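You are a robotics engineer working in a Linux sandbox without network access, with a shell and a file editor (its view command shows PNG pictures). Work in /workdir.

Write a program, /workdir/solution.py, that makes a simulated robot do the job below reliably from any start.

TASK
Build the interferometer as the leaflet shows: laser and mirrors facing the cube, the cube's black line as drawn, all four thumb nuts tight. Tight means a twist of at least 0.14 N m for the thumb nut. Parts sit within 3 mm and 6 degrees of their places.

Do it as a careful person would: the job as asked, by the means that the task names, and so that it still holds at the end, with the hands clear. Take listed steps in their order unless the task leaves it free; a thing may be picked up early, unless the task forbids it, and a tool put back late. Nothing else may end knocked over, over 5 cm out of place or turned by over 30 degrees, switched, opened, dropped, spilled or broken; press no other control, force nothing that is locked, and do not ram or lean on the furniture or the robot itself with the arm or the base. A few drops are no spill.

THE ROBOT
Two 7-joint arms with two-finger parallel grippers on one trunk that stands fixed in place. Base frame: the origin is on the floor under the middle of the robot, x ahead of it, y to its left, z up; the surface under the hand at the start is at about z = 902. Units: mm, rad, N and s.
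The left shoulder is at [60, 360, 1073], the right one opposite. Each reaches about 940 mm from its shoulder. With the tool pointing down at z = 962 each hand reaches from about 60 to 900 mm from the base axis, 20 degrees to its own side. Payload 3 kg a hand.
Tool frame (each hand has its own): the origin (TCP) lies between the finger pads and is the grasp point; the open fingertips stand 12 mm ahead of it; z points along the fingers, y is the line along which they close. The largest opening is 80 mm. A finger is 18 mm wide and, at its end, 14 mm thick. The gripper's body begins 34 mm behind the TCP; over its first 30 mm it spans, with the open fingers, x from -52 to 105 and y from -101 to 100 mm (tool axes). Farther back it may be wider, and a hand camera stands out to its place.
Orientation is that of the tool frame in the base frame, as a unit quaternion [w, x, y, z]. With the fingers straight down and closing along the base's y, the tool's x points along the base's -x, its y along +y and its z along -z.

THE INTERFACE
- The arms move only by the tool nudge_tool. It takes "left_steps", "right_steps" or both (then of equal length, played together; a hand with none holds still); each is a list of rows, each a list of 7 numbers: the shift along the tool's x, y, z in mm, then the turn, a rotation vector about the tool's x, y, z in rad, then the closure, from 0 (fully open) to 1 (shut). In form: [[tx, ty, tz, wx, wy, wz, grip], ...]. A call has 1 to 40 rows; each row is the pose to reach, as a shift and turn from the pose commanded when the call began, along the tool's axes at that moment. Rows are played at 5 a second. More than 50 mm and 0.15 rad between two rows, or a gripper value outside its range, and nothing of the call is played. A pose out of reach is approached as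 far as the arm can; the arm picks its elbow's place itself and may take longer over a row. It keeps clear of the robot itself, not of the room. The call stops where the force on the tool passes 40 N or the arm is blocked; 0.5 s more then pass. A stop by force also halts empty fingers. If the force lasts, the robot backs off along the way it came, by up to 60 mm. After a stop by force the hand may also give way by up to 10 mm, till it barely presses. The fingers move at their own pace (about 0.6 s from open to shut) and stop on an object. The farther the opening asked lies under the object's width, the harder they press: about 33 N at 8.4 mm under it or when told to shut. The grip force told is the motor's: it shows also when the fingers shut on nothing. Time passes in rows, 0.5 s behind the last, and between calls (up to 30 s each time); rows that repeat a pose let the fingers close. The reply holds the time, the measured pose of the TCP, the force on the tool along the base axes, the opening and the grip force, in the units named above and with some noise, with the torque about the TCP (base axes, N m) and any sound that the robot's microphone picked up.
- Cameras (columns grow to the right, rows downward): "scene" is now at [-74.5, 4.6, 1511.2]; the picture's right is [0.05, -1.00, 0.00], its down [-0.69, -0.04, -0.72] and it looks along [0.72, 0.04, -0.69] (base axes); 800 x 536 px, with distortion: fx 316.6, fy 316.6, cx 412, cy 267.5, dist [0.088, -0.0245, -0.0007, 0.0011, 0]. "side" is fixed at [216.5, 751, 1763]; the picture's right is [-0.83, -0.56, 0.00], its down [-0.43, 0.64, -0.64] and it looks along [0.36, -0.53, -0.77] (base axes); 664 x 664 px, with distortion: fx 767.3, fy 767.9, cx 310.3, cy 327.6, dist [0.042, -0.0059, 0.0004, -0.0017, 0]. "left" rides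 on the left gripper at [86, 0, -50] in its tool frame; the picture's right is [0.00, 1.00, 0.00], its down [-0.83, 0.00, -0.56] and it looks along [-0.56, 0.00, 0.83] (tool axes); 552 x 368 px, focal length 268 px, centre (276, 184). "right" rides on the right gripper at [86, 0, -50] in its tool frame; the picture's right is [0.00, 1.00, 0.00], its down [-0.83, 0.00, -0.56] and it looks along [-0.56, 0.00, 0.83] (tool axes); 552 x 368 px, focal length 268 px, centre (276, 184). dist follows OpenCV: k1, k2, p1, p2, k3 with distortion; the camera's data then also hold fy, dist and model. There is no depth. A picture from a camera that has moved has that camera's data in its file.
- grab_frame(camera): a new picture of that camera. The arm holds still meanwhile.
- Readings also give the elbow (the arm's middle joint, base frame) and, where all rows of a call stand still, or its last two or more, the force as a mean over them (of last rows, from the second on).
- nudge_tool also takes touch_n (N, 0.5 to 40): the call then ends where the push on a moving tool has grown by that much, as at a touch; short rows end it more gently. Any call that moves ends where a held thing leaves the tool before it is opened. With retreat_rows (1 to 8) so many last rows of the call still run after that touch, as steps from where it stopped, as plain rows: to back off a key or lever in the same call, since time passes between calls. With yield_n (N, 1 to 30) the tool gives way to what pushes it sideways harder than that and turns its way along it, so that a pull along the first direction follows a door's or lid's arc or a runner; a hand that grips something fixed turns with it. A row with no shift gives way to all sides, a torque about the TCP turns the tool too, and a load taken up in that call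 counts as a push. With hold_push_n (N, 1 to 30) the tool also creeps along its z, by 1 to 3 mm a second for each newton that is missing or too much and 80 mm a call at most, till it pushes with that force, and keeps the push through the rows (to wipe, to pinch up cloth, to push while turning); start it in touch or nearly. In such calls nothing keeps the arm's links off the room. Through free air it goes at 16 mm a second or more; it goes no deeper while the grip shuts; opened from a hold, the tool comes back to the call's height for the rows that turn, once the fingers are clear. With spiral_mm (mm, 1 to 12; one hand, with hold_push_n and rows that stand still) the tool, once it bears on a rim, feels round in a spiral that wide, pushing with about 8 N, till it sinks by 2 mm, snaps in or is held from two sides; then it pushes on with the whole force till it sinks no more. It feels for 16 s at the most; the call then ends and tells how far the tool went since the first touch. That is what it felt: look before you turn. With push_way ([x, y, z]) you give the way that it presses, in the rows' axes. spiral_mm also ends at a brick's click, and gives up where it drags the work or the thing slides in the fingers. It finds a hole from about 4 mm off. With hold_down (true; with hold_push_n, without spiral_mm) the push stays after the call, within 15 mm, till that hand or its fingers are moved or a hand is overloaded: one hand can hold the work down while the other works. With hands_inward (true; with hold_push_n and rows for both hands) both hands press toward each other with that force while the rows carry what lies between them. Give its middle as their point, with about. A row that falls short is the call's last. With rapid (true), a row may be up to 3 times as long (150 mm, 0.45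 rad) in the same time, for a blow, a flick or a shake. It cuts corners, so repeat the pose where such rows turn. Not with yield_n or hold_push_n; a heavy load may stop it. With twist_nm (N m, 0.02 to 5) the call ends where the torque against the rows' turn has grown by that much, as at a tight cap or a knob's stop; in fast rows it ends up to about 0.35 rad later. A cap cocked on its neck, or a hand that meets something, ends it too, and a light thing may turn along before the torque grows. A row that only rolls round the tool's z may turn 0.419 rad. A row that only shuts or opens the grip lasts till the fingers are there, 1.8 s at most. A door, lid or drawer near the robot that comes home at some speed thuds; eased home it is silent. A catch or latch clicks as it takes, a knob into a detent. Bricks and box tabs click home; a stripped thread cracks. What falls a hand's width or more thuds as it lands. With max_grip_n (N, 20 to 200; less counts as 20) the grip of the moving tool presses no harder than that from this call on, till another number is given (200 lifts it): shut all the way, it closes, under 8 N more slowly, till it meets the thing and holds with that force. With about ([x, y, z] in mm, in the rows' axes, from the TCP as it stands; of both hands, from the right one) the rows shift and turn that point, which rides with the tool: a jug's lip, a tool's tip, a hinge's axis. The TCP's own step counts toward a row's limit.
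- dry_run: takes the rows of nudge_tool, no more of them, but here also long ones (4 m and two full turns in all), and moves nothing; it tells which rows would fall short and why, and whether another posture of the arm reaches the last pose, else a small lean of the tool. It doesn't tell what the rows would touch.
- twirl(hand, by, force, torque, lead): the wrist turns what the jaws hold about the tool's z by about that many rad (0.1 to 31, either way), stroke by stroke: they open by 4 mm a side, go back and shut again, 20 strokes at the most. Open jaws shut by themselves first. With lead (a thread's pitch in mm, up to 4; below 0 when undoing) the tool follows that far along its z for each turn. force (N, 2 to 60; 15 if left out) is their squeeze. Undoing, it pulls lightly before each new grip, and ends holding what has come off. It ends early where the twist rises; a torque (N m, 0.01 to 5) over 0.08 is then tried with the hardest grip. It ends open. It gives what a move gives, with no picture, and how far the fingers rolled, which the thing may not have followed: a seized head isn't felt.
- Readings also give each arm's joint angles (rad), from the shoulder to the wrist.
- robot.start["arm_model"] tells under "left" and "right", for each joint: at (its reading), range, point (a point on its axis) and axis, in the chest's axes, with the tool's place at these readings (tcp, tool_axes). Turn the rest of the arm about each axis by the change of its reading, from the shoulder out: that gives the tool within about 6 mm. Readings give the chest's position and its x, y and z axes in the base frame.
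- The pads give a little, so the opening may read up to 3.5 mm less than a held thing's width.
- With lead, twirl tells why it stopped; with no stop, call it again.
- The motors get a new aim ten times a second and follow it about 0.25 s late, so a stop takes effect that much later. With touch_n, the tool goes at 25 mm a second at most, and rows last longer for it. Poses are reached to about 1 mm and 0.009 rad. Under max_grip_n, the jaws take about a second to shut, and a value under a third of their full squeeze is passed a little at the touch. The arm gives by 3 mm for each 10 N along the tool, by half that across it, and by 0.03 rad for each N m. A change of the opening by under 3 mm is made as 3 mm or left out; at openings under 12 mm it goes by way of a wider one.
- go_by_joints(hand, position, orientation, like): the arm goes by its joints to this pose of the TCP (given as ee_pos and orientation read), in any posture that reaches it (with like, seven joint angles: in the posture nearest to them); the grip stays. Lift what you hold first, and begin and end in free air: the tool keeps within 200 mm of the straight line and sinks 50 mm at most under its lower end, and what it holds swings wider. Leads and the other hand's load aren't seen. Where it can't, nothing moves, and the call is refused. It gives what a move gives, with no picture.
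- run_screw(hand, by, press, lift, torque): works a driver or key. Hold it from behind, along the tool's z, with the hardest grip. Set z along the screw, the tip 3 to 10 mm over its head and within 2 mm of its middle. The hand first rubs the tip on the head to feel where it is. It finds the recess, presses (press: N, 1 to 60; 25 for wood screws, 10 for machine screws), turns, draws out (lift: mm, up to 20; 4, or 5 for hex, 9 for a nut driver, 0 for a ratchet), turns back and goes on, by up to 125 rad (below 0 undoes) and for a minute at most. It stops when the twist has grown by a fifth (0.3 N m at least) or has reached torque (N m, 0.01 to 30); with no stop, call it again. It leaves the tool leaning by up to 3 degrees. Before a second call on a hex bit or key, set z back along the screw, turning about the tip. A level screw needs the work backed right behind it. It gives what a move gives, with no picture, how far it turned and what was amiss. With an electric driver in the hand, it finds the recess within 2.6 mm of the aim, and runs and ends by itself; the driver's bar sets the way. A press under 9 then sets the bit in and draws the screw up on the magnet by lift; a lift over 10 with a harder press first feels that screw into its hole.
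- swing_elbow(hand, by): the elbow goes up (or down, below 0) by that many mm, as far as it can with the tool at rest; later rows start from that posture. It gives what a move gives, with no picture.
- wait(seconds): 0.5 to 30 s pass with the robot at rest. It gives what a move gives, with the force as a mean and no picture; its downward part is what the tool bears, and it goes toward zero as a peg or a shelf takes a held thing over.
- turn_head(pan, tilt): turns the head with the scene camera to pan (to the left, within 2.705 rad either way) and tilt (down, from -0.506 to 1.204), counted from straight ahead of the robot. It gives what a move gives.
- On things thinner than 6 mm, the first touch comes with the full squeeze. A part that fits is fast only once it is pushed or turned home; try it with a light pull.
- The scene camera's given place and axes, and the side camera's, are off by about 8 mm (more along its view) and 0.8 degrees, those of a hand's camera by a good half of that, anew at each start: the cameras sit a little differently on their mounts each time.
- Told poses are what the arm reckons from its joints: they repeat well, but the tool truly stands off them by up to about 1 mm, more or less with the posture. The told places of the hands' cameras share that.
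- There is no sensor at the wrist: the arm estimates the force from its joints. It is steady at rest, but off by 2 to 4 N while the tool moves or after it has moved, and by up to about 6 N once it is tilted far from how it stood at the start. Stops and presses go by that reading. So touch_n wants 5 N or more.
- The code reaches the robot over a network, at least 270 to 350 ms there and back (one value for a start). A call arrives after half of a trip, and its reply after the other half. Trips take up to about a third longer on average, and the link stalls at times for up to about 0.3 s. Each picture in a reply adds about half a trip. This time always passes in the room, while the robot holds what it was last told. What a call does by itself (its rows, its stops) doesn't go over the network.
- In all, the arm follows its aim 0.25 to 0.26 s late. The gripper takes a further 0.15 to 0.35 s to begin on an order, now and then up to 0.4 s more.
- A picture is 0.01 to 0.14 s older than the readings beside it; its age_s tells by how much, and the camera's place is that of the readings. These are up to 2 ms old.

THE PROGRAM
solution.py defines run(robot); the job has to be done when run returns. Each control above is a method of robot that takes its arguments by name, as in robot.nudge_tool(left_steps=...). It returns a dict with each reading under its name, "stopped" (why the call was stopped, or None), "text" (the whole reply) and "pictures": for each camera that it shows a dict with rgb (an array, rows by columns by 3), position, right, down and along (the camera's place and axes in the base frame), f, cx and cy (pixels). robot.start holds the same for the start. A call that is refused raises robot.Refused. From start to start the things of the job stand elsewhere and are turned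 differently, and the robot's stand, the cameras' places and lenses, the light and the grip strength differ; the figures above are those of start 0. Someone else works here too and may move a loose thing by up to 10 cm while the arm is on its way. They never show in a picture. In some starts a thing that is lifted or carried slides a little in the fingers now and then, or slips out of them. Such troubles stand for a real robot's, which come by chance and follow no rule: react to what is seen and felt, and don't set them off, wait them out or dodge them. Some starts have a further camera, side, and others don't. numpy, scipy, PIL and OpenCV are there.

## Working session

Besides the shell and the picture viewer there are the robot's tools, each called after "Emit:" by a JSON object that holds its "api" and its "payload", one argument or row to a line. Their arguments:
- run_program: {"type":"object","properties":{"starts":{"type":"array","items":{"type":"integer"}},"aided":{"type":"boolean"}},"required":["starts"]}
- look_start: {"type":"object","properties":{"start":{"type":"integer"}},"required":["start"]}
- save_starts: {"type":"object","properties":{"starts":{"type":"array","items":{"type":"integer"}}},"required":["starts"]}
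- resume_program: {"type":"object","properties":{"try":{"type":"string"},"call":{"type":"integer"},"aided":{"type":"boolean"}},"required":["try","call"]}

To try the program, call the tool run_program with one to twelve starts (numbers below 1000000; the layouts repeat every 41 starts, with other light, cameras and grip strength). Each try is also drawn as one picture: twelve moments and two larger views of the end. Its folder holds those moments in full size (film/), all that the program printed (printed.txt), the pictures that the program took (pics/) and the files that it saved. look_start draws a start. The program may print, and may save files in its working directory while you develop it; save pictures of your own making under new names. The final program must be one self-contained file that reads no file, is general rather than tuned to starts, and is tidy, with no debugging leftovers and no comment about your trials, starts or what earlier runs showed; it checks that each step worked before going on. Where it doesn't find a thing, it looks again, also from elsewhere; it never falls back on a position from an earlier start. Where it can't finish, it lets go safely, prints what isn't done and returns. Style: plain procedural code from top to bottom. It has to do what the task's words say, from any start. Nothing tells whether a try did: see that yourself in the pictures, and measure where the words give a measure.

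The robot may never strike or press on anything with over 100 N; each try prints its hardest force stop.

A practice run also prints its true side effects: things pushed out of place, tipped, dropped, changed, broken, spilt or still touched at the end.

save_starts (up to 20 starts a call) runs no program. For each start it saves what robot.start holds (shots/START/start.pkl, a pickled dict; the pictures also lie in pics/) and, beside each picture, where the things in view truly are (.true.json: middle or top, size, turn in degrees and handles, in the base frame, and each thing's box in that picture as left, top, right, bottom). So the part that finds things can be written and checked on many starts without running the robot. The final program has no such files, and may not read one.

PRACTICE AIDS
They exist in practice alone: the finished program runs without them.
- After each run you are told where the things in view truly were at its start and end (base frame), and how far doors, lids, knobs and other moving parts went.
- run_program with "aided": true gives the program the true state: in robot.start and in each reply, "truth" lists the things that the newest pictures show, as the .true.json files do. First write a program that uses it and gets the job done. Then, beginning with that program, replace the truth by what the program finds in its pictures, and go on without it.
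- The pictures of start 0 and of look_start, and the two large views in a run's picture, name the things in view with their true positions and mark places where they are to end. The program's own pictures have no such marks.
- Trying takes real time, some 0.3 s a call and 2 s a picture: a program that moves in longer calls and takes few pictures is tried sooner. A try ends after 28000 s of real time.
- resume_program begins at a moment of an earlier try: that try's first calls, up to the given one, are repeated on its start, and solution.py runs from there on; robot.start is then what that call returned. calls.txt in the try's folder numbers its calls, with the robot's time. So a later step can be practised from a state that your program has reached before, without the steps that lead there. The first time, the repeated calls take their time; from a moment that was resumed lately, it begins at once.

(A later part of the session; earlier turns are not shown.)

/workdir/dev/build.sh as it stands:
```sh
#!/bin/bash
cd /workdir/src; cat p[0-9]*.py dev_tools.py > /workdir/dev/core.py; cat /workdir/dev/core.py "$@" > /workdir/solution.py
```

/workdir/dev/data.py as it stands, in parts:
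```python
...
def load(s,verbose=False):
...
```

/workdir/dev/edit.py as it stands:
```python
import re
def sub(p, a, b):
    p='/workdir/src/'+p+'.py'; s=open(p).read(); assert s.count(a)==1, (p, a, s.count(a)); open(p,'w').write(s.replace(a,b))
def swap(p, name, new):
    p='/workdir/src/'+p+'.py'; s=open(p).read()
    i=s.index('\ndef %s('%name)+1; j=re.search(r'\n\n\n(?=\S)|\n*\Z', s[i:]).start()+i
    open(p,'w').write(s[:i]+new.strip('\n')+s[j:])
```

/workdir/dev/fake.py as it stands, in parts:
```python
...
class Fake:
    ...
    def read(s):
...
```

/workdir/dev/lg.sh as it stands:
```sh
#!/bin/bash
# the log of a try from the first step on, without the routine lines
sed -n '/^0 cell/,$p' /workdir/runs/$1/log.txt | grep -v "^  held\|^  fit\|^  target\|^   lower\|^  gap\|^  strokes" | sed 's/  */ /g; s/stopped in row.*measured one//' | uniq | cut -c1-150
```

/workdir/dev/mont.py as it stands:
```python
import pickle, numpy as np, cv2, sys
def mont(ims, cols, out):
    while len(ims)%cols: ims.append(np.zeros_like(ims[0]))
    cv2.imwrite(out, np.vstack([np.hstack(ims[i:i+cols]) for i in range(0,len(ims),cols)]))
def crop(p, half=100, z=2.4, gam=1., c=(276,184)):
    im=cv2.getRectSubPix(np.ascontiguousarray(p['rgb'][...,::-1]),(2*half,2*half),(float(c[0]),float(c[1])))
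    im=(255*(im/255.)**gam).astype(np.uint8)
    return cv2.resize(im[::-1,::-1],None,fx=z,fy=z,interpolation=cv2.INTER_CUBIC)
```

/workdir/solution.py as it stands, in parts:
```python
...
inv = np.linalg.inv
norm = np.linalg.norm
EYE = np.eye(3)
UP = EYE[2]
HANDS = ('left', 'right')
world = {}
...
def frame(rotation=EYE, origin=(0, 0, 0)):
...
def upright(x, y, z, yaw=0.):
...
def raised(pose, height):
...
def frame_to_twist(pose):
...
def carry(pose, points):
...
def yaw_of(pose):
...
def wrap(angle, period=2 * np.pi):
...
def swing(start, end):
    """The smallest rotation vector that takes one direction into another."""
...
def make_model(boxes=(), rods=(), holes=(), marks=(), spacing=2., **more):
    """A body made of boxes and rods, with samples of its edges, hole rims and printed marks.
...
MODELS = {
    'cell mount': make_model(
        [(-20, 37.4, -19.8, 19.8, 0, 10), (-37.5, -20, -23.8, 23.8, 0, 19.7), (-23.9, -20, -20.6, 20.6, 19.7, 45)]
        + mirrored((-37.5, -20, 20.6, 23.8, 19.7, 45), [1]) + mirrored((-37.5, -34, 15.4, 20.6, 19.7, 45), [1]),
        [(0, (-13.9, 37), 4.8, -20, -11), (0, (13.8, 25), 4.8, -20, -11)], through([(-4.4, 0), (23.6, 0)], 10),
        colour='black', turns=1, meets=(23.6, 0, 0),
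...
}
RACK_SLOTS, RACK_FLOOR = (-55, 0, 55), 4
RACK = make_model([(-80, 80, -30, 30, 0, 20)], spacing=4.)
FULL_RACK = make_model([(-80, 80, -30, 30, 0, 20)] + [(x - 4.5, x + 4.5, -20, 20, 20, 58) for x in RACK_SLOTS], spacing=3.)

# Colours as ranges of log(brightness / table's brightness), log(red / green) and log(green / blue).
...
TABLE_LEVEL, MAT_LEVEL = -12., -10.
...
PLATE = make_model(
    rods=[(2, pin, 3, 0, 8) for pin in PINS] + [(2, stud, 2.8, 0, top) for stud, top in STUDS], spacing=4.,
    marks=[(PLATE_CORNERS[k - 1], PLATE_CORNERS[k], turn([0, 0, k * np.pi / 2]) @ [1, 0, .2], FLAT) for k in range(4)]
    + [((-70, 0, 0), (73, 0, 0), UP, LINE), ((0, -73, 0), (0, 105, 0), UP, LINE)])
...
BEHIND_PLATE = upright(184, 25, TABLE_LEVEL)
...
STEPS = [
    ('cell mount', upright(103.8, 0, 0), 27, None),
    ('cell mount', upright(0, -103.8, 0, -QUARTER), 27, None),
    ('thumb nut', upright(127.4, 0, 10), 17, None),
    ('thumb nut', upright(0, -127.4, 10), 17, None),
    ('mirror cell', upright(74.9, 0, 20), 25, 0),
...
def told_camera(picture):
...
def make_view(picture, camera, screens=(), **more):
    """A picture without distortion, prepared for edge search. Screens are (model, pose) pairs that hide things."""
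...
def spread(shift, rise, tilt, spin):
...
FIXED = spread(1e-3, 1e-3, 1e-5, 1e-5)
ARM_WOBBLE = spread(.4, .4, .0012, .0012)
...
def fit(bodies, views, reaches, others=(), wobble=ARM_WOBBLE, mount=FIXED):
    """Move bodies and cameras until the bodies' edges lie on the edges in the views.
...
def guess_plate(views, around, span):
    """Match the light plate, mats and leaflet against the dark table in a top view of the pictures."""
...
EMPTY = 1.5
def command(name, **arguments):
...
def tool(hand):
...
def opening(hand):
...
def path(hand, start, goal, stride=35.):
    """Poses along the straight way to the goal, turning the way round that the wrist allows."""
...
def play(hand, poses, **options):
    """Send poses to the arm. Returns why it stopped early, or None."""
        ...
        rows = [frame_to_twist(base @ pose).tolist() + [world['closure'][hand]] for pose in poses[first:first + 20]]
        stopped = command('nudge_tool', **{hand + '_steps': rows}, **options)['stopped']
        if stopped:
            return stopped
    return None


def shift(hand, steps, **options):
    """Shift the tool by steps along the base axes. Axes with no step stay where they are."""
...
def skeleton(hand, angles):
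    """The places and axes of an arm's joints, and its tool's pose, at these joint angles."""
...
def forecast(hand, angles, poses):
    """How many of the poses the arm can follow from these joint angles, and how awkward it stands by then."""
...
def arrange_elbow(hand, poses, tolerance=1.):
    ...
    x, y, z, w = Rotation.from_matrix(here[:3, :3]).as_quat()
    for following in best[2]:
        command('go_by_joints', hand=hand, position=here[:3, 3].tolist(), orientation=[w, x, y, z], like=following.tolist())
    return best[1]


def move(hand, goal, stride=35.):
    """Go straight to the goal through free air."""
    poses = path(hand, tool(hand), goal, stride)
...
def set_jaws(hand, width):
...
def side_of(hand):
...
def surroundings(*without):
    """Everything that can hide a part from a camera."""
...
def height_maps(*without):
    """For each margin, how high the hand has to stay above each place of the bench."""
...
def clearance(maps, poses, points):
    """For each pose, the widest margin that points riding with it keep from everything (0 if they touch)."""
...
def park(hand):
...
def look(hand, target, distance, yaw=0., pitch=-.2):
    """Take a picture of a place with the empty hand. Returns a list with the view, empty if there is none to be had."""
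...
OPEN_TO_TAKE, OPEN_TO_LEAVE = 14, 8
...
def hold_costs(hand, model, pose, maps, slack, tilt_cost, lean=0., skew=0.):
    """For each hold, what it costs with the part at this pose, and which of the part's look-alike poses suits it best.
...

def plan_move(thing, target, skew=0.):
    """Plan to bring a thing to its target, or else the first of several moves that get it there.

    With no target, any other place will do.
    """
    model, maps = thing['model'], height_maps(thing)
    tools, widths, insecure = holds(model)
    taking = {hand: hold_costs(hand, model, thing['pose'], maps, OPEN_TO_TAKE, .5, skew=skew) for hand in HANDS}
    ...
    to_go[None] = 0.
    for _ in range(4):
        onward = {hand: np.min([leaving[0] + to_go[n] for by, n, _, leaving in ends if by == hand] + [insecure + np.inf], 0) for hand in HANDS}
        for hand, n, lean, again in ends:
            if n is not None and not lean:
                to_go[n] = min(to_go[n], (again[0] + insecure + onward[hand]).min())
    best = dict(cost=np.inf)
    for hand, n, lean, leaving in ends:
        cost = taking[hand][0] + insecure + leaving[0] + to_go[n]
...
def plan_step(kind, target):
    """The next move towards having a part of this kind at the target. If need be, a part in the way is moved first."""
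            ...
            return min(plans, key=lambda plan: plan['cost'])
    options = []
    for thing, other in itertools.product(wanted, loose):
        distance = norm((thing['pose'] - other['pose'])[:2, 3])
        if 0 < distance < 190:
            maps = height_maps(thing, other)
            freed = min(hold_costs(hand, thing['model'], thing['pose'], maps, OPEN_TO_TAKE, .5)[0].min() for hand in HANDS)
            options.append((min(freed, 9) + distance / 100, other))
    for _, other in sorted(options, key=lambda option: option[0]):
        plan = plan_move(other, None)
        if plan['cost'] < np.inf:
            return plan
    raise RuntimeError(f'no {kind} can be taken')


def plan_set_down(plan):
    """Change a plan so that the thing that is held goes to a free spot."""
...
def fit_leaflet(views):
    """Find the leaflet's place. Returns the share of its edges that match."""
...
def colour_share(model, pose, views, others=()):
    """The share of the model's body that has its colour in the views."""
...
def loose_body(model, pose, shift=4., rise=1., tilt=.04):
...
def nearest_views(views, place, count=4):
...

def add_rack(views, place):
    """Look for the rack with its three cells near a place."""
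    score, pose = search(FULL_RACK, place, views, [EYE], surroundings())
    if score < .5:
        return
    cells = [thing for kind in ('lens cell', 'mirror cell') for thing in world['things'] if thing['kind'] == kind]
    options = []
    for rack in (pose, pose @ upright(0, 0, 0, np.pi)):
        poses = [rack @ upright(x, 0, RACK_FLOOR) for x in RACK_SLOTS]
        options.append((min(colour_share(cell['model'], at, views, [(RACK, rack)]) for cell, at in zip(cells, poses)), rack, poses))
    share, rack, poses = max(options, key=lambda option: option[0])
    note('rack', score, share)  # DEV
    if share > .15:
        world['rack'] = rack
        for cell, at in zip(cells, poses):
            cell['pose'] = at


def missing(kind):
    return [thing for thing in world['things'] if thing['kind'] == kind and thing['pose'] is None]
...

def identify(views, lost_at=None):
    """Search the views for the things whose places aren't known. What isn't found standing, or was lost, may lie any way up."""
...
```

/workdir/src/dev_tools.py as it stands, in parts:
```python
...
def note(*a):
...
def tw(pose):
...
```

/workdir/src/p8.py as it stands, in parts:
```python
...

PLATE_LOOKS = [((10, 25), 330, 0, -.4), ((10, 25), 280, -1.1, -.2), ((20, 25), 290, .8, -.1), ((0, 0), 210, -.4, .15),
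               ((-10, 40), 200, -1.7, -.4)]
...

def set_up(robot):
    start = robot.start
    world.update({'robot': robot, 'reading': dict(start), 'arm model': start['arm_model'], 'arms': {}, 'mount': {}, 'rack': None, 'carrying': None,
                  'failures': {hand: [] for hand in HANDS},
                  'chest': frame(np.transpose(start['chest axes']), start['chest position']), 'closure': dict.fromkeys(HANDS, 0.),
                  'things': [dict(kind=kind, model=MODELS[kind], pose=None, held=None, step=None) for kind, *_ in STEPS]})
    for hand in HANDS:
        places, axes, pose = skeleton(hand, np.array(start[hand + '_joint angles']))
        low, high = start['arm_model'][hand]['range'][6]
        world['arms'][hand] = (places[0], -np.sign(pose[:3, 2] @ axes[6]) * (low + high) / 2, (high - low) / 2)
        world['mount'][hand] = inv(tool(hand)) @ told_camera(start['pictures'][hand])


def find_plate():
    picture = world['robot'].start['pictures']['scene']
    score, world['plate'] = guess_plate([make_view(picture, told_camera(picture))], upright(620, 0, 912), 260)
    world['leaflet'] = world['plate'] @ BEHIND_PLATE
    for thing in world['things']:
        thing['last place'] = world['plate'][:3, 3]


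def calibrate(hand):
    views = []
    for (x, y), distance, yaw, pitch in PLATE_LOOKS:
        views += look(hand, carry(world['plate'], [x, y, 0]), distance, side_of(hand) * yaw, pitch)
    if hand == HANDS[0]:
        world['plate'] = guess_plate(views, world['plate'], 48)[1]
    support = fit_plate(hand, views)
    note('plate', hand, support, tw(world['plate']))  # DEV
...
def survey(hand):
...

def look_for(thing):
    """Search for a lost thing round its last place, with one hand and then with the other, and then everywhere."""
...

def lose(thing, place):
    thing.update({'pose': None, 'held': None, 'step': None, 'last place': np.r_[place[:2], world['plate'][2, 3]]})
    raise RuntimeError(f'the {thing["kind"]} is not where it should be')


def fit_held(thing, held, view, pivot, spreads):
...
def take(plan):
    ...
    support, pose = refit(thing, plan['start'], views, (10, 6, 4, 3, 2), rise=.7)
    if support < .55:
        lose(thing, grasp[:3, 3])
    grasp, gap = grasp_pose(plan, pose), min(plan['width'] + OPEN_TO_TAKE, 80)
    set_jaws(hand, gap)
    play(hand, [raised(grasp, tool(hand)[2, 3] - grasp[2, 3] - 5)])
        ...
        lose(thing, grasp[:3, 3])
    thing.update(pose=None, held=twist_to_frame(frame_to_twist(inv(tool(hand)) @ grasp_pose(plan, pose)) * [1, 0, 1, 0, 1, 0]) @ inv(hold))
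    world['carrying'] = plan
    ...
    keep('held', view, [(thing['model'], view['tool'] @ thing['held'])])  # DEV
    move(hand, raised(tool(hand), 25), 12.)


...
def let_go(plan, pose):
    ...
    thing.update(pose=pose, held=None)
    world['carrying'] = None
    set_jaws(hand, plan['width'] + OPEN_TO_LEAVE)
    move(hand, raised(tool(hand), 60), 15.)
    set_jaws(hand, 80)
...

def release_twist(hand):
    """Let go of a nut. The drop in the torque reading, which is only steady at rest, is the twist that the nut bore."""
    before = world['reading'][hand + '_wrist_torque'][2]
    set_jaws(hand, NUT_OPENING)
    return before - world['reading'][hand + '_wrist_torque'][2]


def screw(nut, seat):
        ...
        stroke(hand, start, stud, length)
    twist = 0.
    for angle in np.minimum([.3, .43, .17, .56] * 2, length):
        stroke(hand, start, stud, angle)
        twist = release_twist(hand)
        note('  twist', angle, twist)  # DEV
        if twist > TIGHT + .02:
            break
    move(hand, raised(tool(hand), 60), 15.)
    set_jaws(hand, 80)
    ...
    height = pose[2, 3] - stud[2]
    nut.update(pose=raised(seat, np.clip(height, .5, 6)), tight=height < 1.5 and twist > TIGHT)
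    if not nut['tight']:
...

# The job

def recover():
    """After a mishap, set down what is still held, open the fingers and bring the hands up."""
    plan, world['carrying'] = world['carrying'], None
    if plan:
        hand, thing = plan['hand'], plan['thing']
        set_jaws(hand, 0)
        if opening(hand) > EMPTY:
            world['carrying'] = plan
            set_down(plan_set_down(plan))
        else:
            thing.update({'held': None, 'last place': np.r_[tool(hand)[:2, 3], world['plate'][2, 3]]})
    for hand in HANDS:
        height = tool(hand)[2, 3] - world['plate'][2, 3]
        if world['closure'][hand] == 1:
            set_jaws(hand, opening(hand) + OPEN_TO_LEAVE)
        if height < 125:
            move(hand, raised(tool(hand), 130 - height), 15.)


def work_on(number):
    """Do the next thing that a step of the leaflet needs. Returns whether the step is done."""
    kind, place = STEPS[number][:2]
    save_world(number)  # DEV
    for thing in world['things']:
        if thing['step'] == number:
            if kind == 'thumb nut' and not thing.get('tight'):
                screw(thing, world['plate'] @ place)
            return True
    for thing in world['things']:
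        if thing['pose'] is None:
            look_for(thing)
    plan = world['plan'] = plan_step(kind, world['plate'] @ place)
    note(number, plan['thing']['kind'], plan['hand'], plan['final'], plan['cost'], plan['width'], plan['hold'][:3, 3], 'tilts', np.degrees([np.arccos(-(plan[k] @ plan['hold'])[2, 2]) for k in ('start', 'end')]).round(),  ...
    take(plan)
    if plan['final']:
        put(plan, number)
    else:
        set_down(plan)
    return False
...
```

```bash
cd /workdir; cat > /tmp/w/e1.py <<'E'
import sys; sys.path.insert(0,'/workdir/dev')
from edit import *
swap('p7','fit_plate','''
def fit_plate(hand, views, rise):
    """Fit the plate's place and the hand camera's seat together. Returns the share of plate edges that match."""
    result = fit([(PLATE, world['plate'], world['plate'], spread(20, rise, .004, .05))], views, (16, 12, 8, 5, 3, 2, 2),
                 wobble=ARM_WOBBLE / 2, mount=spread(7, 7, .008, .008))
    if result['support'][0] > .7:
        world['plate'] = result['poses'][0]
        world['mount'][hand] = world['mount'][hand] @ result['mount']
        for view in views:
            view['camera'] = view['tool'] @ world['mount'][hand]
    return result['support'][0]
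''')
swap('p7','add_rack','''
def add_rack(views, place):
    """Look near a place for the rack with the cells that haven't been taken from it."""
    cells = [thing for thing in world['things'] if thing['slot'] is not None]
    filled = make_model([RACK_BOX] + [(cell['slot'] - 4.5, cell['slot'] + 4.5, -20, 20, 20, 58) for cell in cells], spacing=3.)
    score, pose = search(filled, place, views, [EYE], surroundings())
    if score < .5 or not cells:
        return
    options = []
    for rack in (pose, pose @ upright(0, 0, 0, np.pi)):
        poses = [rack @ upright(cell['slot'], 0, RACK_FLOOR) for cell in cells]
        options.append((min(colour_share(cell['model'], at, views, [(RACK, rack)]) for cell, at in zip(cells, poses)), rack, poses))
    share, rack, poses = max(options, key=lambda option: option[0])
    note('rack', score, share)  # DEV
    if share > .15:
        world['rack'] = rack
        for cell, at in zip(cells, poses):
            cell['pose'] = at
''')
sub('p2','''RACK_SLOTS, RACK_FLOOR = (-55, 0, 55), 4
RACK = make_model([(-80, 80, -30, 30, 0, 20)], spacing=4.)
FULL_RACK = make_model([(-80, 80, -30, 30, 0, 20)] + [(x - 4.5, x + 4.5, -20, 20, 20, 58) for x in RACK_SLOTS], spacing=3.)
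''','''RACK_BOX, RACK_FLOOR = (-80, 80, -30, 30, 0, 20), 4
RACK_SLOTS = {'lens cell': [-55], 'mirror cell': [0, 55]}
RACK = make_model([RACK_BOX], spacing=4.)
''')
sub('p7','''def identify(views, lost_at=None):''','''def forget(thing, place):
    thing.update({'pose': None, 'held': None, 'step': None, 'sought': False, 'last place': np.r_[place[:2], world['plate'][2, 3]]})


def is_gone(model, pose, views):
    """Whether views that ought to show a body well show none of it."""
    others = [other for other in surroundings() if other[1] is not pose]
    result = fit([loose_body(model, pose, 2.)], nearest_views(views, carry(pose, model['middle']) + 20 * UP), (3, 2), others)
    note('  review', model.get('colour'), result['support'][0], result['seen'][0])  # DEV
    return result['seen'][0] > 100 and result['support'][0] < .35


def review(views, place):
    """Forget the places of the rack and of loose things near a place if the views don't bear them out."""
    if world['rack'] is not None and norm(world['rack'][:3, 3] - place) < 150 and is_gone(RACK, world['rack'], views):
        world['rack'] = None
        for thing in world['things']:
            if thing['slot'] is not None:
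                forget(thing, place)
    for thing in world['things']:
        pose = thing['pose']
        if pose is not None and thing['step'] is None and norm(pose[:3, 3] - place) < 150 and is_gone(thing['model'], pose, views):
            forget(thing, pose[:3, 3])


def search_target(thing, views):
    """Look whether a lost thing has come to rest in or on a place of the plate that is meant for it."""
    model, guesses = thing['model'], []
    for number, (kind, place, depth, _) in enumerate(STEPS):
        target = world['plate'] @ place
        if kind == thing['kind'] and placed(number) is None and norm((target[:3, 3] - thing['last place'])[:2]) < 70:
            for height, tilt in itertools.product(np.arange(0, depth + 1, 4), (.02, .15)):
                result = fit([loose_body(model, raised(target, height), 2., 3., tilt)], views, (6, 4, 3, 2), surroundings())
                share = colour_share(model, result['poses'][0], views, surroundings())
                guesses.append((result['support'][0] * min(.4 + share, 1) - .3 * tilt, result['poses'][0]))
    score, pose = max(guesses, key=lambda guess: guess[0], default=(0, None))
    note('  at target', score)  # DEV
    if score > .62:
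        thing['pose'] = right_way_round(model, pose, views, surroundings()) if model.get('marked') else pose


def identify(views, lost_at=None):''')
sub('p7','''def missing(kind):''','''def placed(number):
    """The thing that has been put into the place of a step, if any."""
    return next((thing for thing in world['things'] if thing['step'] == number), None)


def missing(kind):''')
swap('p8','set_up','''
def set_up(robot):
    start = robot.start
    world.update({'robot': robot, 'reading': dict(start), 'arm model': start['arm_model'], 'arms': {}, 'mount': {},
                  'chest': frame(np.transpose(start['chest axes']), start['chest position']), 'closure': dict.fromkeys(HANDS, 0.),
                  'plate': IN_FRONT, 'leaflet': IN_FRONT @ BEHIND_PLATE, 'rack': None, 'things': [],
                  'plan': None, 'carrying': None, 'failures': {hand: [] for hand in HANDS}})
    for hand in HANDS:
        places, axes, pose = skeleton(hand, np.array(start[hand + '_joint angles']))
        low, high = start['arm_model'][hand]['range'][6]
        world['arms'][hand] = (places[0], -np.sign(pose[:3, 2] @ axes[6]) * (low + high) / 2, (high - low) / 2)
        world['mount'][hand] = inv(tool(hand)) @ told_camera(start['pictures'][hand])
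''')
swap('p8','find_plate','''
def find_plate():
    """Find the plate roughly with the head's camera, turning the head if it isn't seen clearly."""
    pictures = [world['robot'].start['pictures']['scene']]
    for pan in (0., .4, -.4, 0.):
        score, pose = guess_plate([make_view(picture, told_camera(picture)) for picture in pictures], IN_FRONT, 260)
        note('scene', score)  # DEV
        if score > .4:
            world.update(plate=pose, leaflet=pose @ BEHIND_PLATE)
            return
        command('turn_head', pan=pan, tilt=.8)
        pictures.append(command('grab_frame', camera='scene')['pictures']['scene'])
    raise LookupError('the base plate is not to be seen')
''')
swap('p8','calibrate','''
def calibrate(hand, first):
    """Look at the plate from several sides. The first hand measures its height, the second takes that as known."""
    views = []
    for swerve in (0, .4, -.4):
        for (x, y), distance, yaw, pitch in PLATE_LOOKS:
            views += look(hand, carry(world['plate'], [x, y, 0]), distance, side_of(hand) * yaw + swerve, pitch)
        if first:
            world['plate'] = guess_plate(views, world['plate'], 48)[1]
        support = fit_plate(hand, views, 15. if first else .1)
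        note('plate', hand, support, tw(world['plate']))  # DEV
        if support > .7:
            return views
    raise RuntimeError(f'the {hand} camera does not make out the plate')
''')
swap('p8','look_for','''
def take_stock():
    """Find the plate, calibrate both hand cameras on it, and find the leaflet and the parts."""
    world.update(rack=None, things=[])
    find_plate()
    views = []
    hands = sorted(HANDS, key=lambda hand: norm(world['plate'][:3, 3] - world['arms'][hand][0]))
    for hand in hands:
        views += calibrate(hand, hand == hands[0]) + survey(hand)
    fit_leaflet(views)
    for kind, *_ in STEPS:
        slot = RACK_SLOTS[kind][len(missing(kind))] if kind in RACK_SLOTS else None
        world['things'].append(dict(kind=kind, model=MODELS[kind], slot=slot, tight=False))
        forget(world['things'][-1], world['plate'][:3, 3])
    identify(views)
    return True


def look_for(thing):
    """Search for a lost thing round its last place, with one hand and then with the other, and then everywhere."""
    views, place = [], thing['last place']
    for hand in sorted(HANDS, key=lambda hand: norm(place - world['arms'][hand][0])):
        for distance, yaw in ((240, -1.2), (240, 1.2), (330, 0)):
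            views += look(hand, place, distance, yaw)
        review(views, place)
        search_target(thing, views)
        identify(views, place)
        if thing['pose'] is not None:
            break
    else:
        identify(views + survey('left') + survey('right'), place)
    thing['sought'] = True
''')
sub('p8','''PLATE_LOOKS =''','''IN_FRONT = upright(620, 0, 902 - MAT_LEVEL)
PLATE_LOOKS =''')
swap('p8','lose','''
def lose(thing, place):
    forget(thing, place)
    raise RuntimeError(f'the {thing["kind"]} is not where it should be')
''')
sub('p8','''    if support < .55:
        lose(thing, grasp[:3, 3])
    grasp, gap''','''    if support < .55:
        lose(thing, grasp[:3, 3])
    thing['pose'] = pose
    grasp, gap''')
sub('p8','''    thing.update(pose=None, held=twist''','''    thing.update(pose=None, slot=None, held=twist''')
sub('p8','''    move(hand, raised(tool(hand), 25), 12.)
''','''    rises = np.arange(25, 101, 15)
    free = clearance(height_maps(), [raised(tool(hand) @ thing['held'], rise) for rise in rises], thing['model']['edges'][:, :3]) > 0
    if STRESS: world['drop in'] = world['dice'].integers(1, 22) if world['dice'].random() < STRESS / (1 + 2 * thing.get('drops', 0)) else None  # DEV
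    move(hand, raised(tool(hand), rises[free.argmax()]), 12.)
''')
swap('p8','put','''
def sits_at(model, pose, target):
    """Whether a part's pose looks like the target. A nut may still stand on top of its thread."""
    miss, thread = frame_to_twist(inv(target) @ pose), model.get('thread', 0)
    miss[2] -= np.clip(miss[2], 0, thread)
    twist = 0 if thread else wrap(yaw_of(inv(target) @ pose), 2 * np.pi / model['turns'])
    return norm(miss[:3]) < 2.5 and norm([*swing(target[:3, 2], pose[:3, 2]), twist]) < (.12 if thread else .07)


def put(plan, number):
    """Put the held thing into its place on the plate and check that it sits there."""
    thing, (_, _, depth, base) = plan['thing'], STEPS[number]
    thread = thing['model'].get('thread', 0)
    for _ in range(3):
        target, gap = insert(plan, depth, base)
        if gap < thread + 2.5:
            break
        move(plan['hand'], raised(tool(plan['hand']), depth + 15 - gap), 12.)
    else:
        raise RuntimeError(f'the {thing["kind"]} does not go into its place')
    if not sits_at(thing['model'], let_go(plan, raised(target, thread)), target):
        raise RuntimeError(f'the {thing["kind"]} does not sit right')
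    thing.update(pose=raised(plan['end'], thread), step=number)
''')
sub('p8','''def release_twist(hand):
    """Let go of a nut. The drop in the torque reading, which is only steady at rest, is the twist that the nut bore."""
    before = world['reading'][hand + '_wrist_torque'][2]
    set_jaws(hand, NUT_OPENING)
    return before - world['reading'][hand + '_wrist_torque'][2]
''','''def bears_twist(hand, start, angle):
    """Tighten a nut with the wrist's own torque limit. Returns whether the twist rose to that limit."""
    set_jaws(hand, NUT_OPENING)
    play(hand, path(hand, tool(hand), start))
    reply = command('twirl', hand=hand, by=angle, force=33., torque=TIGHT + .06)
    note('  twirl', reply['stopped'], opening(hand), tw(inv(start) @ tool(hand)), reply.get('sound', ''))  # DEV
    set_jaws(hand, NUT_OPENING)
    return 'rose to the torque' in (reply['stopped'] or '')
''')
sub('p8','''    twist = 0.
    for angle in np.minimum([.3, .43, .17, .56] * 2, length):
        stroke(hand, start, stud, angle)
        twist = release_twist(hand)
        note('  twist', angle, twist)  # DEV
        if twist > TIGHT + .02:
            break
''','''    for _ in range(4):
        tight = bears_twist(hand, start, min(length, .5))
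        if tight:
            break
        stroke(hand, start, stud, length)
    set_jaws(hand, NUT_OPENING)
''')
sub('p8',"tight=height < 1.5 and twist > TIGHT)","tight=tight and height < 1.5)")
s=open('/workdir/src/p8.py').read()
s=s[:s.index('# The job')]+'''# The job

def recover():
    """After a mishap, set down what is still held, open the fingers and bring the hands up."""
    plan, world['carrying'] = world['carrying'], None
    if plan:
        hand, thing = plan['hand'], plan['thing']
        set_jaws(hand, 0)
        if opening(hand) > EMPTY:
            world['carrying'] = plan
            set_down(plan_set_down(plan))
        else:
            forget(thing, tool(hand)[:3, 3])
    for hand in HANDS:
        height = tool(hand)[2, 3] - world['plate'][2, 3]
        if world['closure'][hand] == 1:
            set_jaws(hand, opening(hand) + OPEN_TO_LEAVE)
        if height < 125:
            move(hand, raised(tool(hand), 130 - height), 15.)


def work_on(number):
    """Do the next thing that a step of the leaflet needs. Returns whether the step is done."""
    kind, target = STEPS[number][0], world['plate'] @ STEPS[number][1]
    thing = placed(number)
    if thing is None or (kind == 'thumb nut' and not thing['tight']): save_world(number)  # DEV
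    if thing:
        if kind == 'thumb nut' and not thing['tight']:
            screw(thing, target)
        return True
    for thing in world['things']:
        if thing['pose'] is None and (thing['kind'] == kind or not thing['sought']):
            look_for(thing)
    for thing in world['things']:
        if thing['kind'] == kind and thing['pose'] is not None and sits_at(thing['model'], thing['pose'], target):
            thing.update(pose=raised(target, thing['model'].get('thread', 0)), step=number)
            return False
    plan = world['plan'] = plan_step(kind, target)
    note(number, plan['thing']['kind'], plan['hand'], plan['final'], plan['cost'], plan['width'], plan['hold'][:3, 3], 'tilts', np.degrees([np.arccos(-(plan[k] @ plan['hold'])[2, 2]) for k in ('start', 'end')]).round(), plan['lean'] or '', plan['skew'] or '')  # DEV
    take(plan)
    if plan['final']:
        put(plan, number)
    else:
        set_down(plan)
    world['plan'] = None
    return False


def inspect():
    """Look over the finished work and forget the parts that aren't in their places."""
    hand = min(HANDS, key=lambda hand: norm(world['plate'][:3, 3] - world['arms'][hand][0]))
    views = []
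    for (x, y), yaw in (((0, 100), -1.2), ((0, 100), 1.2), ((30, -30), 1.2), ((30, -30), -1.2), ((20, 20), 0)):
        views += look(hand, carry(world['plate'], [x, y, 25]), 260, yaw)
    things = list(world['things'])
    bodies = [loose_body(thing['model'], thing['pose'], 1.5, 1.5, .02) for thing in things]
    result = fit(bodies + [(PLATE, world['plate'], world['plate'], FIXED)], views, (4, 3, 2, 2), mount=spread(.8, .8, .002, .002))
    keep('end', dict(views[-1], camera=result['cameras'][-1]), [(b[0], p) for b, p in zip(bodies, result['poses'])])  # DEV
    note('inspect', result['support'], result['seen'], np.array([norm((t['pose'] - p)[:3, 3]) for t, p in zip(things, result['poses'])]))  # DEV
    for thing, pose, support in zip(things, result['poses'], result['support']):
        if support < .3 or not sits_at(thing['model'], pose, thing['pose']):
            print(f'The {thing["kind"]} of step {thing["step"] + 1} has left its place.')
            forget(thing, thing['pose'][:3, 3])
    return True


def retire():
    for hand in HANDS:
        park(hand)
    return True


def persist(action, *arguments):
    """Repeat an action until it is done, recovering from each mishap. Returns whether it got done."""
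    patience, troubled = 20, False
    while patience > 0:
        patience -= 1
        try:
            if troubled:
                recover()
            troubled = False
            if action(*arguments):
                return True
        except (RuntimeError, LookupError, world['robot'].Refused) as trouble:
            print(f'Trouble: {trouble}.')
            if type(trouble) in (KeyError, IndexError): raise  # DEV
            note(f'TROUBLE {arguments}: {trouble}', world['calls'], tw(inv(world['plate']) @ tool('left'))[:3], tw(inv(world['plate']) @ tool('right'))[:3])  # DEV
            plan, world['plan'], troubled = world['plan'], None, True
            patience -= 7 * isinstance(trouble, LookupError)
            if plan:
                stuck = world['carrying'] and opening(plan['hand']) > EMPTY
                world['failures'][plan['hand']].append(plan['end' if stuck else 'start'] @ plan['hold'])
    return False


def undone():
    """What is left of the job, in words."""
    left = []
    for number, (kind, *_) in enumerate(STEPS):
        if placed(number) is None:
            left.append(f'step {number + 1}, the {kind}, is not in its place')
        elif kind == 'thumb nut' and not placed(number)['tight']:
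            left.append(f'step {number + 1}, the {kind}, is not tight')
    return left


def build():
    for _ in range(3):
        if not all(persist(work_on, number) for number in range(len(STEPS))) or not persist(inspect) or not undone():
            return


def run(robot):
    set_up(robot)
    world['dice'] = np.random.default_rng(int(abs(robot.start['left_ee_pos'][0] * 1000 + robot.start['right_ee_pos'][1] * 77)) + SEED)  # DEV
    if persist(take_stock):
        build()
    persist(lambda: recover() or retire())
    print('Not done: ' + '; '.join(undone()) + '.' if undone() else 'The interferometer is built.')
'''
open('/workdir/src/p8.py','w').write(s)
sub('p4','''        stopped = command('nudge_tool', **{hand + '_steps': rows}, **options)['stopped']
        if stopped:
            return stopped
    return None


def shift''','''        rows = stress(hand, rows)  # DEV
        stopped = command('nudge_tool', **{hand + '_steps': rows}, **options)['stopped']
        if rows[-1][6] != world['closure'][hand]: set_jaws(hand, 0)  # DEV
        if stopped:
            return stopped
    return None


def shift''')
sub('p4','''    for following in best[2]:
        command('go_by_joints', hand=hand, position=here[:3, 3].tolist(), orientation=[w, x, y, z], like=following.tolist())
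    return best[1]
''','''    try:
        for following in best[2]:
            command('go_by_joints', hand=hand, position=here[:3, 3].tolist(), orientation=[w, x, y, z], like=following.tolist())
    except world['robot'].Refused as refusal:
        print(f'The {hand} elbow stays short of its best place: {refusal}')
    return forecast(hand, np.array(world['reading'][hand + '_joint angles']), poses)[0]
''')
sub('p6','''    options = []
    for thing, other in itertools.product(wanted, loose):
        distance = norm((thing['pose'] - other['pose'])[:2, 3])
        if 0 < distance < 190:
            maps = height_maps(thing, other)
            freed = min(hold_costs(hand, thing['model'], thing['pose'], maps, OPEN_TO_TAKE, .5)[0].min() for hand in HANDS)
            options.append((min(freed, 9) + distance / 100, other))
    for _, other in sorted(options, key=lambda option: option[0]):
        plan = plan_move(other, None)
        if plan['cost'] < np.inf:
            return plan
    raise RuntimeError(f'no {kind} can be taken')
''','''    options = []
    for thing in wanted:
        near = [other for other in loose if 0 < norm((thing['pose'] - other['pose'])[:2, 3]) < 190]
        if near and plan_move(thing, target, without=near)['cost'] < np.inf:
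            options += [(min(plan_move(thing, target, without=[other])['cost'], 99) + norm((thing['pose'] - other['pose'])[:2, 3]) / 100, other)
                        for other in near]
    for _, other in sorted(options, key=lambda option: option[0]):
        plan = plan_move(other, None)
        if plan['cost'] < np.inf:
            return plan
    for thing in wanted:
        forget(thing, thing['pose'][:3, 3])
    raise LookupError(f'no {kind} can be taken')
''')
sub('p6','def plan_move(thing, target, skew=0.):','def plan_move(thing, target, skew=0., without=()):')
sub('p6',"model, maps = thing['model'], height_maps(thing)\n    tools, widths, insecure","model, maps = thing['model'], height_maps(thing, *without)\n    tools, widths, insecure")
sub('p6','''    With no target, any other place will do.
''','''    With no target, any other place will do. Things can be left out, to see whether they are in the way.
''')
open('/workdir/src/dev_tools.py','a').write('''
STRESS, SEED = 0., 0
def stress(hand, rows):
    if world['carrying'] and world.get('drop in') is not None:
        if world['drop in'] < len(rows):
            k, world['drop in'] = world['drop in'], None
            thing = world['carrying']['thing']; thing['drops'] = thing.get('drops', 0) + 1
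            rows = rows[:k + 1]; rows.append(rows[-1][:6] + [max(0., 1 - (opening(hand) + 8) / 80)])
            note('  DROP', thing['kind'], k)
        else:
            world['drop in'] -= len(rows)
    return rows
''')
E
python3 /tmp/w/e1.py; sed -i "s/    world\['carrying'\] = None\n    set_jaws(hand, plan/XX/" src/p8.py; python3 - <<'E'
import sys; sys.path.insert(0,'/workdir/dev')
from edit import *
sub('p8',"""    world['carrying'] = None
    set_jaws(hand, plan['width']""","""    world['carrying'] = None
    world['drop in'] = None  # DEV
    set_jaws(hand, plan['width']""")
E
dev/build.sh; cd /tmp/w; cat > x.py <<'E'
import sys; sys.path.insert(0,'/workdir/dev')
from data import *
for n in range(30):
    try: st=pickle.load(open(f'/workdir/shots/{n}/start.pkl','rb'))
    except Exception: continue
    p=st['pictures']['scene']; s,P=guess_plate([make_view(p,told_camera(p))],IN_FRONT,260); print(n,round(float(s),2),P[:2,3].round(),end=' | ')
E
python3 x.py; python3 -m pyflakes /workdir/solution.py 2>&1 | head
```

```text
0 0.83 [568. -28.] | 1 0.86 [656. -92.] | 2 0.88 [592. -12.] | 3 0.75 [676. 128.] | 4 0.85 [646. -89.] | 5 0.9 [700. -44.] | 6 0.83 [596. -44.] | 7 0.85 [688.  28.] | 8 0.81 [624. -36.] | 9 0.88 [588. -44.] | 10 0.87 [575. -27.] | 11 0.83 [596.   8.] | 12 0.82 [ 560. -148.] | 13 0.88 [576.  56.] | 14 0.8 [708. -88.] | 15 0.86 [583. -51.] | 16 0.86 [676. -84.] | 17 0.88 [576.  72.] | 18 0.88 [688. -36.] | 19 0.83 [576.  76.] | 20 0.81 [656. -48.] | 21 0.86 [575.  55.] | 22 0.82 [632.  16.] | 23 0.8 [624.  16.] | 24 0.85 [640. -96.] | 25 0.84 [576.  28.] | 26 0.86 [636. -84.] | 27 0.85 [672.  84.] | 28 0.89 [688.  12.] | 29 0.87 [624. 120.] | 
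python3.13: No module named pyflakes
```

```bash
cd /workdir; sed -i 's/if score > .4:/if score > .5:/' src/p8.py; dev/build.sh
```

```text
(no output)
```

Emit:
{"api": "run_program", "payload": {
  "starts": [0,2,3,5]
}}

```text
start 0: the program ran to its end; ended at 2069 s after 791 calls; force stops 0; side effects: none; picture: runs/021_start0/film.png
truly, at the start (base frame, mm): cell mount middle [403.0, -149.0, 922.0], turned -177.0 degrees; cell mount middle [541.0, -441.0, 924.0], turned -156.0 degrees; mirror cell middle [705.0, -363.0, 933.0], turned -89.0 degrees; mirror cell middle [707.0, -418.0, 933.0], turned -89.0 degrees; lens cell middle [704.0, -308.0, 933.0], turned -89.0 degrees; lens holder middle [372.0, 424.0, 922.0], turned -154.0 degrees; prism table middle [380.0, 207.0, 916.0], turned -71.0 degrees; splitter cube middle [409.0, 90.0, 913.0], turned -68.0 degrees; viewing screen middle [626.0, 445.0, 936.0], turned 63.0 degrees; laser riser middle [748.0, 455.0, 917.0], turned 99.0 degrees; laser head middle [640.0, 316.0, 916.0], turned 67.0 degrees; clamp bridge middle [549.0, 236.0, 920.0], turned 154.0 degrees; thumb nut middle [363.0, -213.0, 910.0], turned 71.0 degrees; thumb nut middle [543.0, -258.0, 912.0], turned -81.0 degrees; thumb nut middle [663.0, -215.0, 912.0], turned -99.0 degrees; thumb nut middle [369.0, -322.0, 910.0], turned 7.0 degrees
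truly, at the end (base frame, mm): cell mount middle [585.0, -140.0, 934.0], turned -91.0 degrees; cell mount middle [689.0, -37.0, 934.0], turned 0.0 degrees; mirror cell middle [585.0, -111.0, 959.0], turned -90.0 degrees; mirror cell middle [661.0, -37.0, 959.0], turned 0.0 degrees; lens cell middle [586.0, 28.0, 959.0], turned -90.0 degrees; lens holder middle [586.0, 28.0, 934.0], turned 90.0 degrees; prism table middle [585.0, -37.0, 928.0], turned 90.0 degrees; splitter cube middle [585.0, -37.0, 952.0], turned -91.0 degrees; viewing screen middle [512.0, -37.0, 946.0], turned 90.0 degrees; laser riser middle [586.0, 110.0, 927.0], turned 91.0 degrees; laser head middle [586.0, 106.0, 952.0], turned -89.0 degrees; clamp bridge middle [586.0, 110.0, 956.0], turned 90.0 degrees; thumb nut middle [608.0, 110.0, 985.0], turned 59.0 degrees; thumb nut middle [712.0, -37.0, 932.0], turned -139.0 degrees; thumb nut middle [585.0, -164.0, 932.0], turned -145.0 degrees; thumb nut middle [561.0, 110.0, 985.0], turned 166.0 degrees
Trouble: the prism table is not where it should be.
Trouble: the thumb nut slipped out of the fingers.
Trouble: the thumb nut is not where it should be.
The interferometer is built.

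start 2: the program ran to its end; ended at 2017 s after 759 calls; force stops 0; side effects: none; picture: runs/021_start2/film.png
truly, at the start (base frame, mm): cell mount middle [704.0, -484.0, 924.0], turned 162.0 degrees; cell mount middle [405.0, -184.0, 922.0], turned 94.0 degrees; mirror cell middle [710.0, -337.0, 933.0], turned -90.0 degrees; mirror cell middle [710.0, -392.0, 933.0], turned -90.0 degrees; lens cell middle [710.0, -282.0, 933.0], turned -90.0 degrees; lens holder middle [435.0, 78.0, 922.0], turned 45.0 degrees; prism table middle [423.0, -63.0, 916.0], turned 64.0 degrees; splitter cube middle [601.0, 224.0, 915.0], turned -136.0 degrees; viewing screen middle [512.0, 279.0, 936.0], turned 84.0 degrees; laser riser middle [379.0, 276.0, 915.0], turned -163.0 degrees; laser head middle [844.0, 359.0, 914.0], turned -42.0 degrees; clamp bridge middle [636.0, 288.0, 920.0], turned -40.0 degrees; thumb nut middle [804.0, -416.0, 910.0], turned -78.0 degrees; thumb nut middle [593.0, -239.0, 912.0], turned -98.0 degrees; thumb nut middle [511.0, -319.0, 912.0], turned -31.0 degrees; thumb nut middle [467.0, -184.0, 911.0], turned -13.0 degrees
truly, at the end (base frame, mm): cell mount middle [585.0, -140.0, 934.0], turned -90.0 degrees; cell mount middle [689.0, -36.0, 934.0], turned 0.0 degrees; mirror cell middle [585.0, -112.0, 959.0], turned -90.0 degrees; mirror cell middle [660.0, -36.0, 959.0], turned 0.0 degrees; lens cell middle [585.0, 28.0, 959.0], turned -90.0 degrees; lens holder middle [585.0, 28.0, 934.0], turned 90.0 degrees; prism table middle [585.0, -37.0, 928.0], turned 90.0 degrees; splitter cube middle [586.0, -37.0, 952.0], turned -90.0 degrees; viewing screen middle [512.0, -37.0, 946.0], turned 90.0 degrees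; laser riser middle [586.0, 109.0, 927.0], turned 90.0 degrees; laser head middle [586.0, 105.0, 952.0], turned -90.0 degrees; clamp bridge middle [586.0, 110.0, 956.0], turned -90.0 degrees; thumb nut middle [608.0, 110.0, 985.0], turned -44.0 degrees; thumb nut middle [585.0, -164.0, 932.0], turned -91.0 degrees; thumb nut middle [712.0, -37.0, 932.0], turned -67.0 degrees; thumb nut middle [561.0, 110.0, 985.0], turned 172.0 degrees
Trouble: the cell mount slipped out of the fingers.
Trouble: the mirror cell slipped out of the fingers.
The interferometer is built.

start 3: the program ran to its end; ended at 1076 s after 418 calls; force stops 0; side effects: none; picture: runs/021_start3/film.png
truly, at the start (base frame, mm): cell mount middle [556.0, -93.0, 924.0], turned -118.0 degrees; cell mount middle [455.0, -117.0, 922.0], turned 3.0 degrees; mirror cell middle [760.0, -187.0, 933.0], turned -90.0 degrees; mirror cell middle [760.0, -242.0, 933.0], turned -90.0 degrees; lens cell middle [760.0, -132.0, 933.0], turned -90.0 degrees; lens holder middle [644.0, 524.0, 924.0], turned 94.0 degrees; prism table middle [427.0, 161.0, 916.0], turned -172.0 degrees; splitter cube middle [466.0, 426.0, 913.0], turned -105.0 degrees; viewing screen middle [718.0, 422.0, 936.0], turned -89.0 degrees; laser riser middle [586.0, 436.0, 917.0], turned -93.0 degrees; laser head middle [739.0, 558.0, 916.0], turned 39.0 degrees; clamp bridge middle [387.0, 412.0, 918.0], turned -143.0 degrees; thumb nut middle [873.0, -174.0, 910.0], turned 97.0 degrees; thumb nut middle [359.0, 122.0, 910.0], turned 99.0 degrees; thumb nut middle [657.0, -126.0, 912.0], turned 158.0 degrees; thumb nut middle [637.0, -257.0, 912.0], turned -52.0 degrees
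truly, at the end (base frame, mm): cell mount middle [768.0, 29.0, 918.0], turned 24.0 degrees; cell mount middle [738.0, 113.0, 934.0], turned 0.0 degrees; mirror cell middle [760.0, -187.0, 933.0], turned -90.0 degrees; mirror cell middle [760.0, -242.0, 933.0], turned -90.0 degrees; lens cell middle [760.0, -132.0, 933.0], turned -90.0 degrees; lens holder middle [644.0, 524.0, 924.0], turned 94.0 degrees; prism table middle [427.0, 161.0, 916.0], turned -172.0 degrees; splitter cube middle [466.0, 426.0, 913.0], turned -105.0 degrees; viewing screen middle [718.0, 422.0, 936.0], turned -89.0 degrees; laser riser middle [586.0, 436.0, 917.0], turned -93.0 degrees; laser head middle [739.0, 558.0, 916.0], turned 39.0 degrees; clamp bridge middle [387.0, 412.0, 918.0], turned -143.0 degrees; thumb nut middle [873.0, -174.0, 910.0], turned 97.0 degrees; thumb nut middle [359.0, 122.0, 910.0], turned 99.0 degrees; thumb nut middle [657.0, -126.0, 912.0], turned 158.0 degrees; thumb nut middle [637.0, -257.0, 912.0], turned -52.0 degrees
Trouble: the cell mount slipped out of the fingers.
Trouble: the cell mount slipped out of the fingers.
Trouble: no cell mount can be taken.
Trouble: no cell mount can be taken.
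Trouble: no cell mount can be taken.
Not done: step 2, the cell mount, is not in its place; step 3, the thumb nut, is not in its place; step 4, the thumb nut, is not in its place; step 5, the mirror cell, is not in its place; step 6, the mirror cell, is not in its place; step 7, the prism table, is not in its place; step 8, the splitter cube, is not in its place; step 9, the laser riser, is not in its place; step 10, the laser head, is not in its place; step 11, the clamp bridge, is not in its place; step 12, the thumb nut, is not in its place; step 13, the thumb nut, is not in its place; step 14, the lens holder, is not in its place; step 15, the lens cell, is not in its place; step 16, the viewing screen, is not in its place.

start 5: the program ran to its end; ended at 2141 s after 802 calls; force stops 0; side effects: none; picture: runs/021_start5/film.png
truly, at the start (base frame, mm): cell mount middle [399.0, -133.0, 922.0], turned -65.0 degrees; cell mount middle [461.0, -455.0, 922.0], turned -17.0 degrees; mirror cell middle [792.0, -328.0, 933.0], turned -87.0 degrees; mirror cell middle [794.0, -383.0, 933.0], turned -87.0 degrees; lens cell middle [789.0, -274.0, 933.0], turned -87.0 degrees; lens holder middle [888.0, 275.0, 922.0], turned 53.0 degrees; prism table middle [666.0, 210.0, 918.0], turned 62.0 degrees; splitter cube middle [596.0, 312.0, 915.0], turned -58.0 degrees; viewing screen middle [495.0, 228.0, 934.0], turned 126.0 degrees; laser riser middle [727.0, 387.0, 917.0], turned -152.0 degrees; laser head middle [825.0, 468.0, 915.0], turned 92.0 degrees; clamp bridge middle [805.0, 239.0, 920.0], turned 169.0 degrees; thumb nut middle [675.0, -267.0, 912.0], turned -141.0 degrees; thumb nut middle [676.0, -546.0, 910.0], turned -166.0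 degrees; thumb nut middle [562.0, -80.0, 910.0], turned 157.0 degrees; thumb nut middle [960.0, -375.0, 910.0], turned 126.0 degrees
truly, at the end (base frame, mm): cell mount middle [685.0, -141.0, 934.0], turned -90.0 degrees; cell mount middle [788.0, -38.0, 934.0], turned 0.0 degrees; mirror cell middle [684.0, -112.0, 959.0], turned -90.0 degrees; mirror cell middle [760.0, -37.0, 959.0], turned -1.0 degrees; lens cell middle [686.0, 28.0, 959.0], turned -90.0 degrees; lens holder middle [685.0, 28.0, 934.0], turned 90.0 degrees; prism table middle [685.0, -38.0, 928.0], turned 90.0 degrees; splitter cube middle [685.0, -38.0, 952.0], turned -90.0 degrees; viewing screen middle [612.0, -38.0, 946.0], turned 90.0 degrees; laser riser middle [684.0, 110.0, 927.0], turned 90.0 degrees; laser head middle [685.0, 106.0, 952.0], turned -89.0 degrees; clamp bridge middle [685.0, 110.0, 956.0], turned 90.0 degrees; thumb nut middle [812.0, -37.0, 932.0], turned -88.0 degrees; thumb nut middle [709.0, 110.0, 985.0], turned -76.0 degrees; thumb nut middle [685.0, -164.0, 932.0], turned -170.0 degrees; thumb nut middle [662.0, 110.0, 985.0], turned 61.0 degrees
Trouble: the splitter cube is not where it should be.
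The interferometer is built.
```

```bash
cd /workdir; dev/lg.sh 021_start3; grep -h -A1 "^plate\|inspect\|twirl" runs/021_start{0,5}/log.txt | grep -v "^--\|ways\|  fit" | cut -c1-260; ls runs/021_start3 | tail -32 | tr '\n' ' '; cat dev/mk.py
```

```text
0 cell mount right True 1.28 48.0 [-29.14 0. 32.31] tilts [7. 8.] 
 SLID 17 0.64 [-7. 0.3 37.7 -0.3 0.8 0.7]
TROUBLE (0,): the cell mount slipped out of the fingers 80 [-127. 314.3 319.5] [75.2 0.4 76.2]
 at target 0.73
0 cell mount left True 0.71 48.0 [-28.75 0. 18.67] tilts [1. 0.] 
TROUBLE (0,): the cell mount slipped out of the fingers 113 [143.1 -24. 159.1] [-134.7 -377.4 321.4]
 at target 0.04
 at target 0.06
0 cell mount right True 1.36 48.0 [-29.14 0. 18.64] tilts [8. 8.] 
 at target 0
TROUBLE (1,): no cell mount can be taken 268 [-127.4 315.2 319.8] [ 131.6 -424.7 208.6]
 at target 0
TROUBLE (1,): no cell mount can be taken 338 [-126.7 314.4 319.6] [ 131.5 -424.9 209.9]
 at target 0
TROUBLE (1,): no cell mount can be taken 406 [-126.6 313.6 319.9] [ 131.4 -425.8 208.8]
plate right 0.94 [585.  -37.4 911.7   0.    0.   -0.1]
plate left 0.97 [585.1 -36.4 911.7   0.1   0.   -0.4]
  twirl the twist at the wrist rose to the torque asked for 32.7 [-0.   0.2 -0.2 -0.   0.2 26.3] 
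  twirl the twist at the wrist rose to the torque asked for 32.7 [-0.3  0.4  0.3  0.2  0.1  1.5] 
  twirl the twist at the wrist rose to the torque asked for 32.7 [-0.1 -0.7  0.2 -0.2  0.2 28.2] 
  twirl the twist at the wrist rose to the torque asked for 33.6 [-0.8  0.3 -0.8  0.  -0.1  6.1] 
inspect [0.79 0.84 0.88 0.9  0.79 0.87 0.77 0.98 0.76 0.87 0.91 0.81 0.79 0.91 0.7  0.89 0.99] [ 888. 1133.  359.  469.  482.  552.  954.  489.  746.  614.  448.  483.  457.  803.  600. 1323. 1216.] [1.27 1.44 1.4  0.95 1.15 2.2  0.58 0.92 1.14 1.14 1.38 1.4  
plate right 0.96 [684.1 -37.2 913.2  -0.    0.   -0.4]
plate left 0.94 [684.5 -37.2 913.2   0.1  -0.    0.2]
  found prism table 0.88 [-17.  247.8 -10.8   0.   -0.9  62. ]
  twirl None 33.2 [ 1.2 -0.1  0.3 -0.3  0.1 28. ] 
  twirl None 33.2 [ 0.1 -0.8 -0.2 -0.3 -0.1 28.4] 
  twirl the twist at the wrist rose to the torque asked for 32.9 [ 0.1 -0.6 -0.4 -0.2 -0.1  2.6] 
  twirl the twist at the wrist rose to the torque asked for 33.8 [-0.3 -0.5  0.6  0.1 -0.  24.1] 
  twirl the twist at the wrist rose to the torque asked for 33.8 [-0.1  0.5  0.5 -0.1 -0.  18. ] 
  twirl the twist at the wrist rose to the torque asked for 33.8 [-0.   0.1  0.  -0.  -0.2 23.8] 
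inspect [0.89 0.91 0.93 0.96 0.83 0.88 0.92 0.96 0.89 0.92 0.89 0.86 0.86 0.94 0.68 0.91 0.99] [ 932. 1086.  349.  467.  424.  568.  929.  504.  800.  598.  557.  447.  446.  910.  649. 1344. 1162.] [0.5  0.65 0.65 0.94 0.71 1.15 0.31 1.   0.89 0.53 0.98 0.73 
k005_found.jpg k006_found.jpg k007_found.jpg k008_found.jpg k009_found.jpg k010_found.jpg k011_found.jpg k012_found.jpg k013_found.jpg k014_fit.jpg k015_fit.jpg k016_held.jpg k017_slid.jpg k018_above.jpg k019_fit.jpg k020_fit.jpg k021_held.jpg k022_fit.jpg k023_fit.jpg k024_held.jpg k025_above.jpg k026_fit.jpg log.txt pics printed.txt solution.py w0062_0.pkl w0083_0.pkl w0115_0.pkl w0210_1.pkl w0268_1.pkl w0338_1.pkl import sys,glob,cv2,numpy as np
from mont import mont
d=glob.glob(f'/workdir/runs/{sys.argv[1]}')[0]; z=float(sys.argv[2]); cols=int(sys.argv[3]); ims=[]
for k in sys.argv[4:]:
    f=glob.glob(f'{d}/k{int(k):03d}_*')[0]; im=cv2.imread(f)
    if z<0: im=im[int(im.shape[0]*.25):, int(im.shape[1]*.22):int(im.shape[1]*.78)]
    im=cv2.resize(im,None,fx=abs(z),fy=abs(z),interpolation=cv2.INTER_AREA); cv2.putText(im,f.split('/')[-1][:-4],(5,18),0,.6,(0,255,255),2); ims.append(im)
mont(ims,cols,'/workdir/v/a.png')
```

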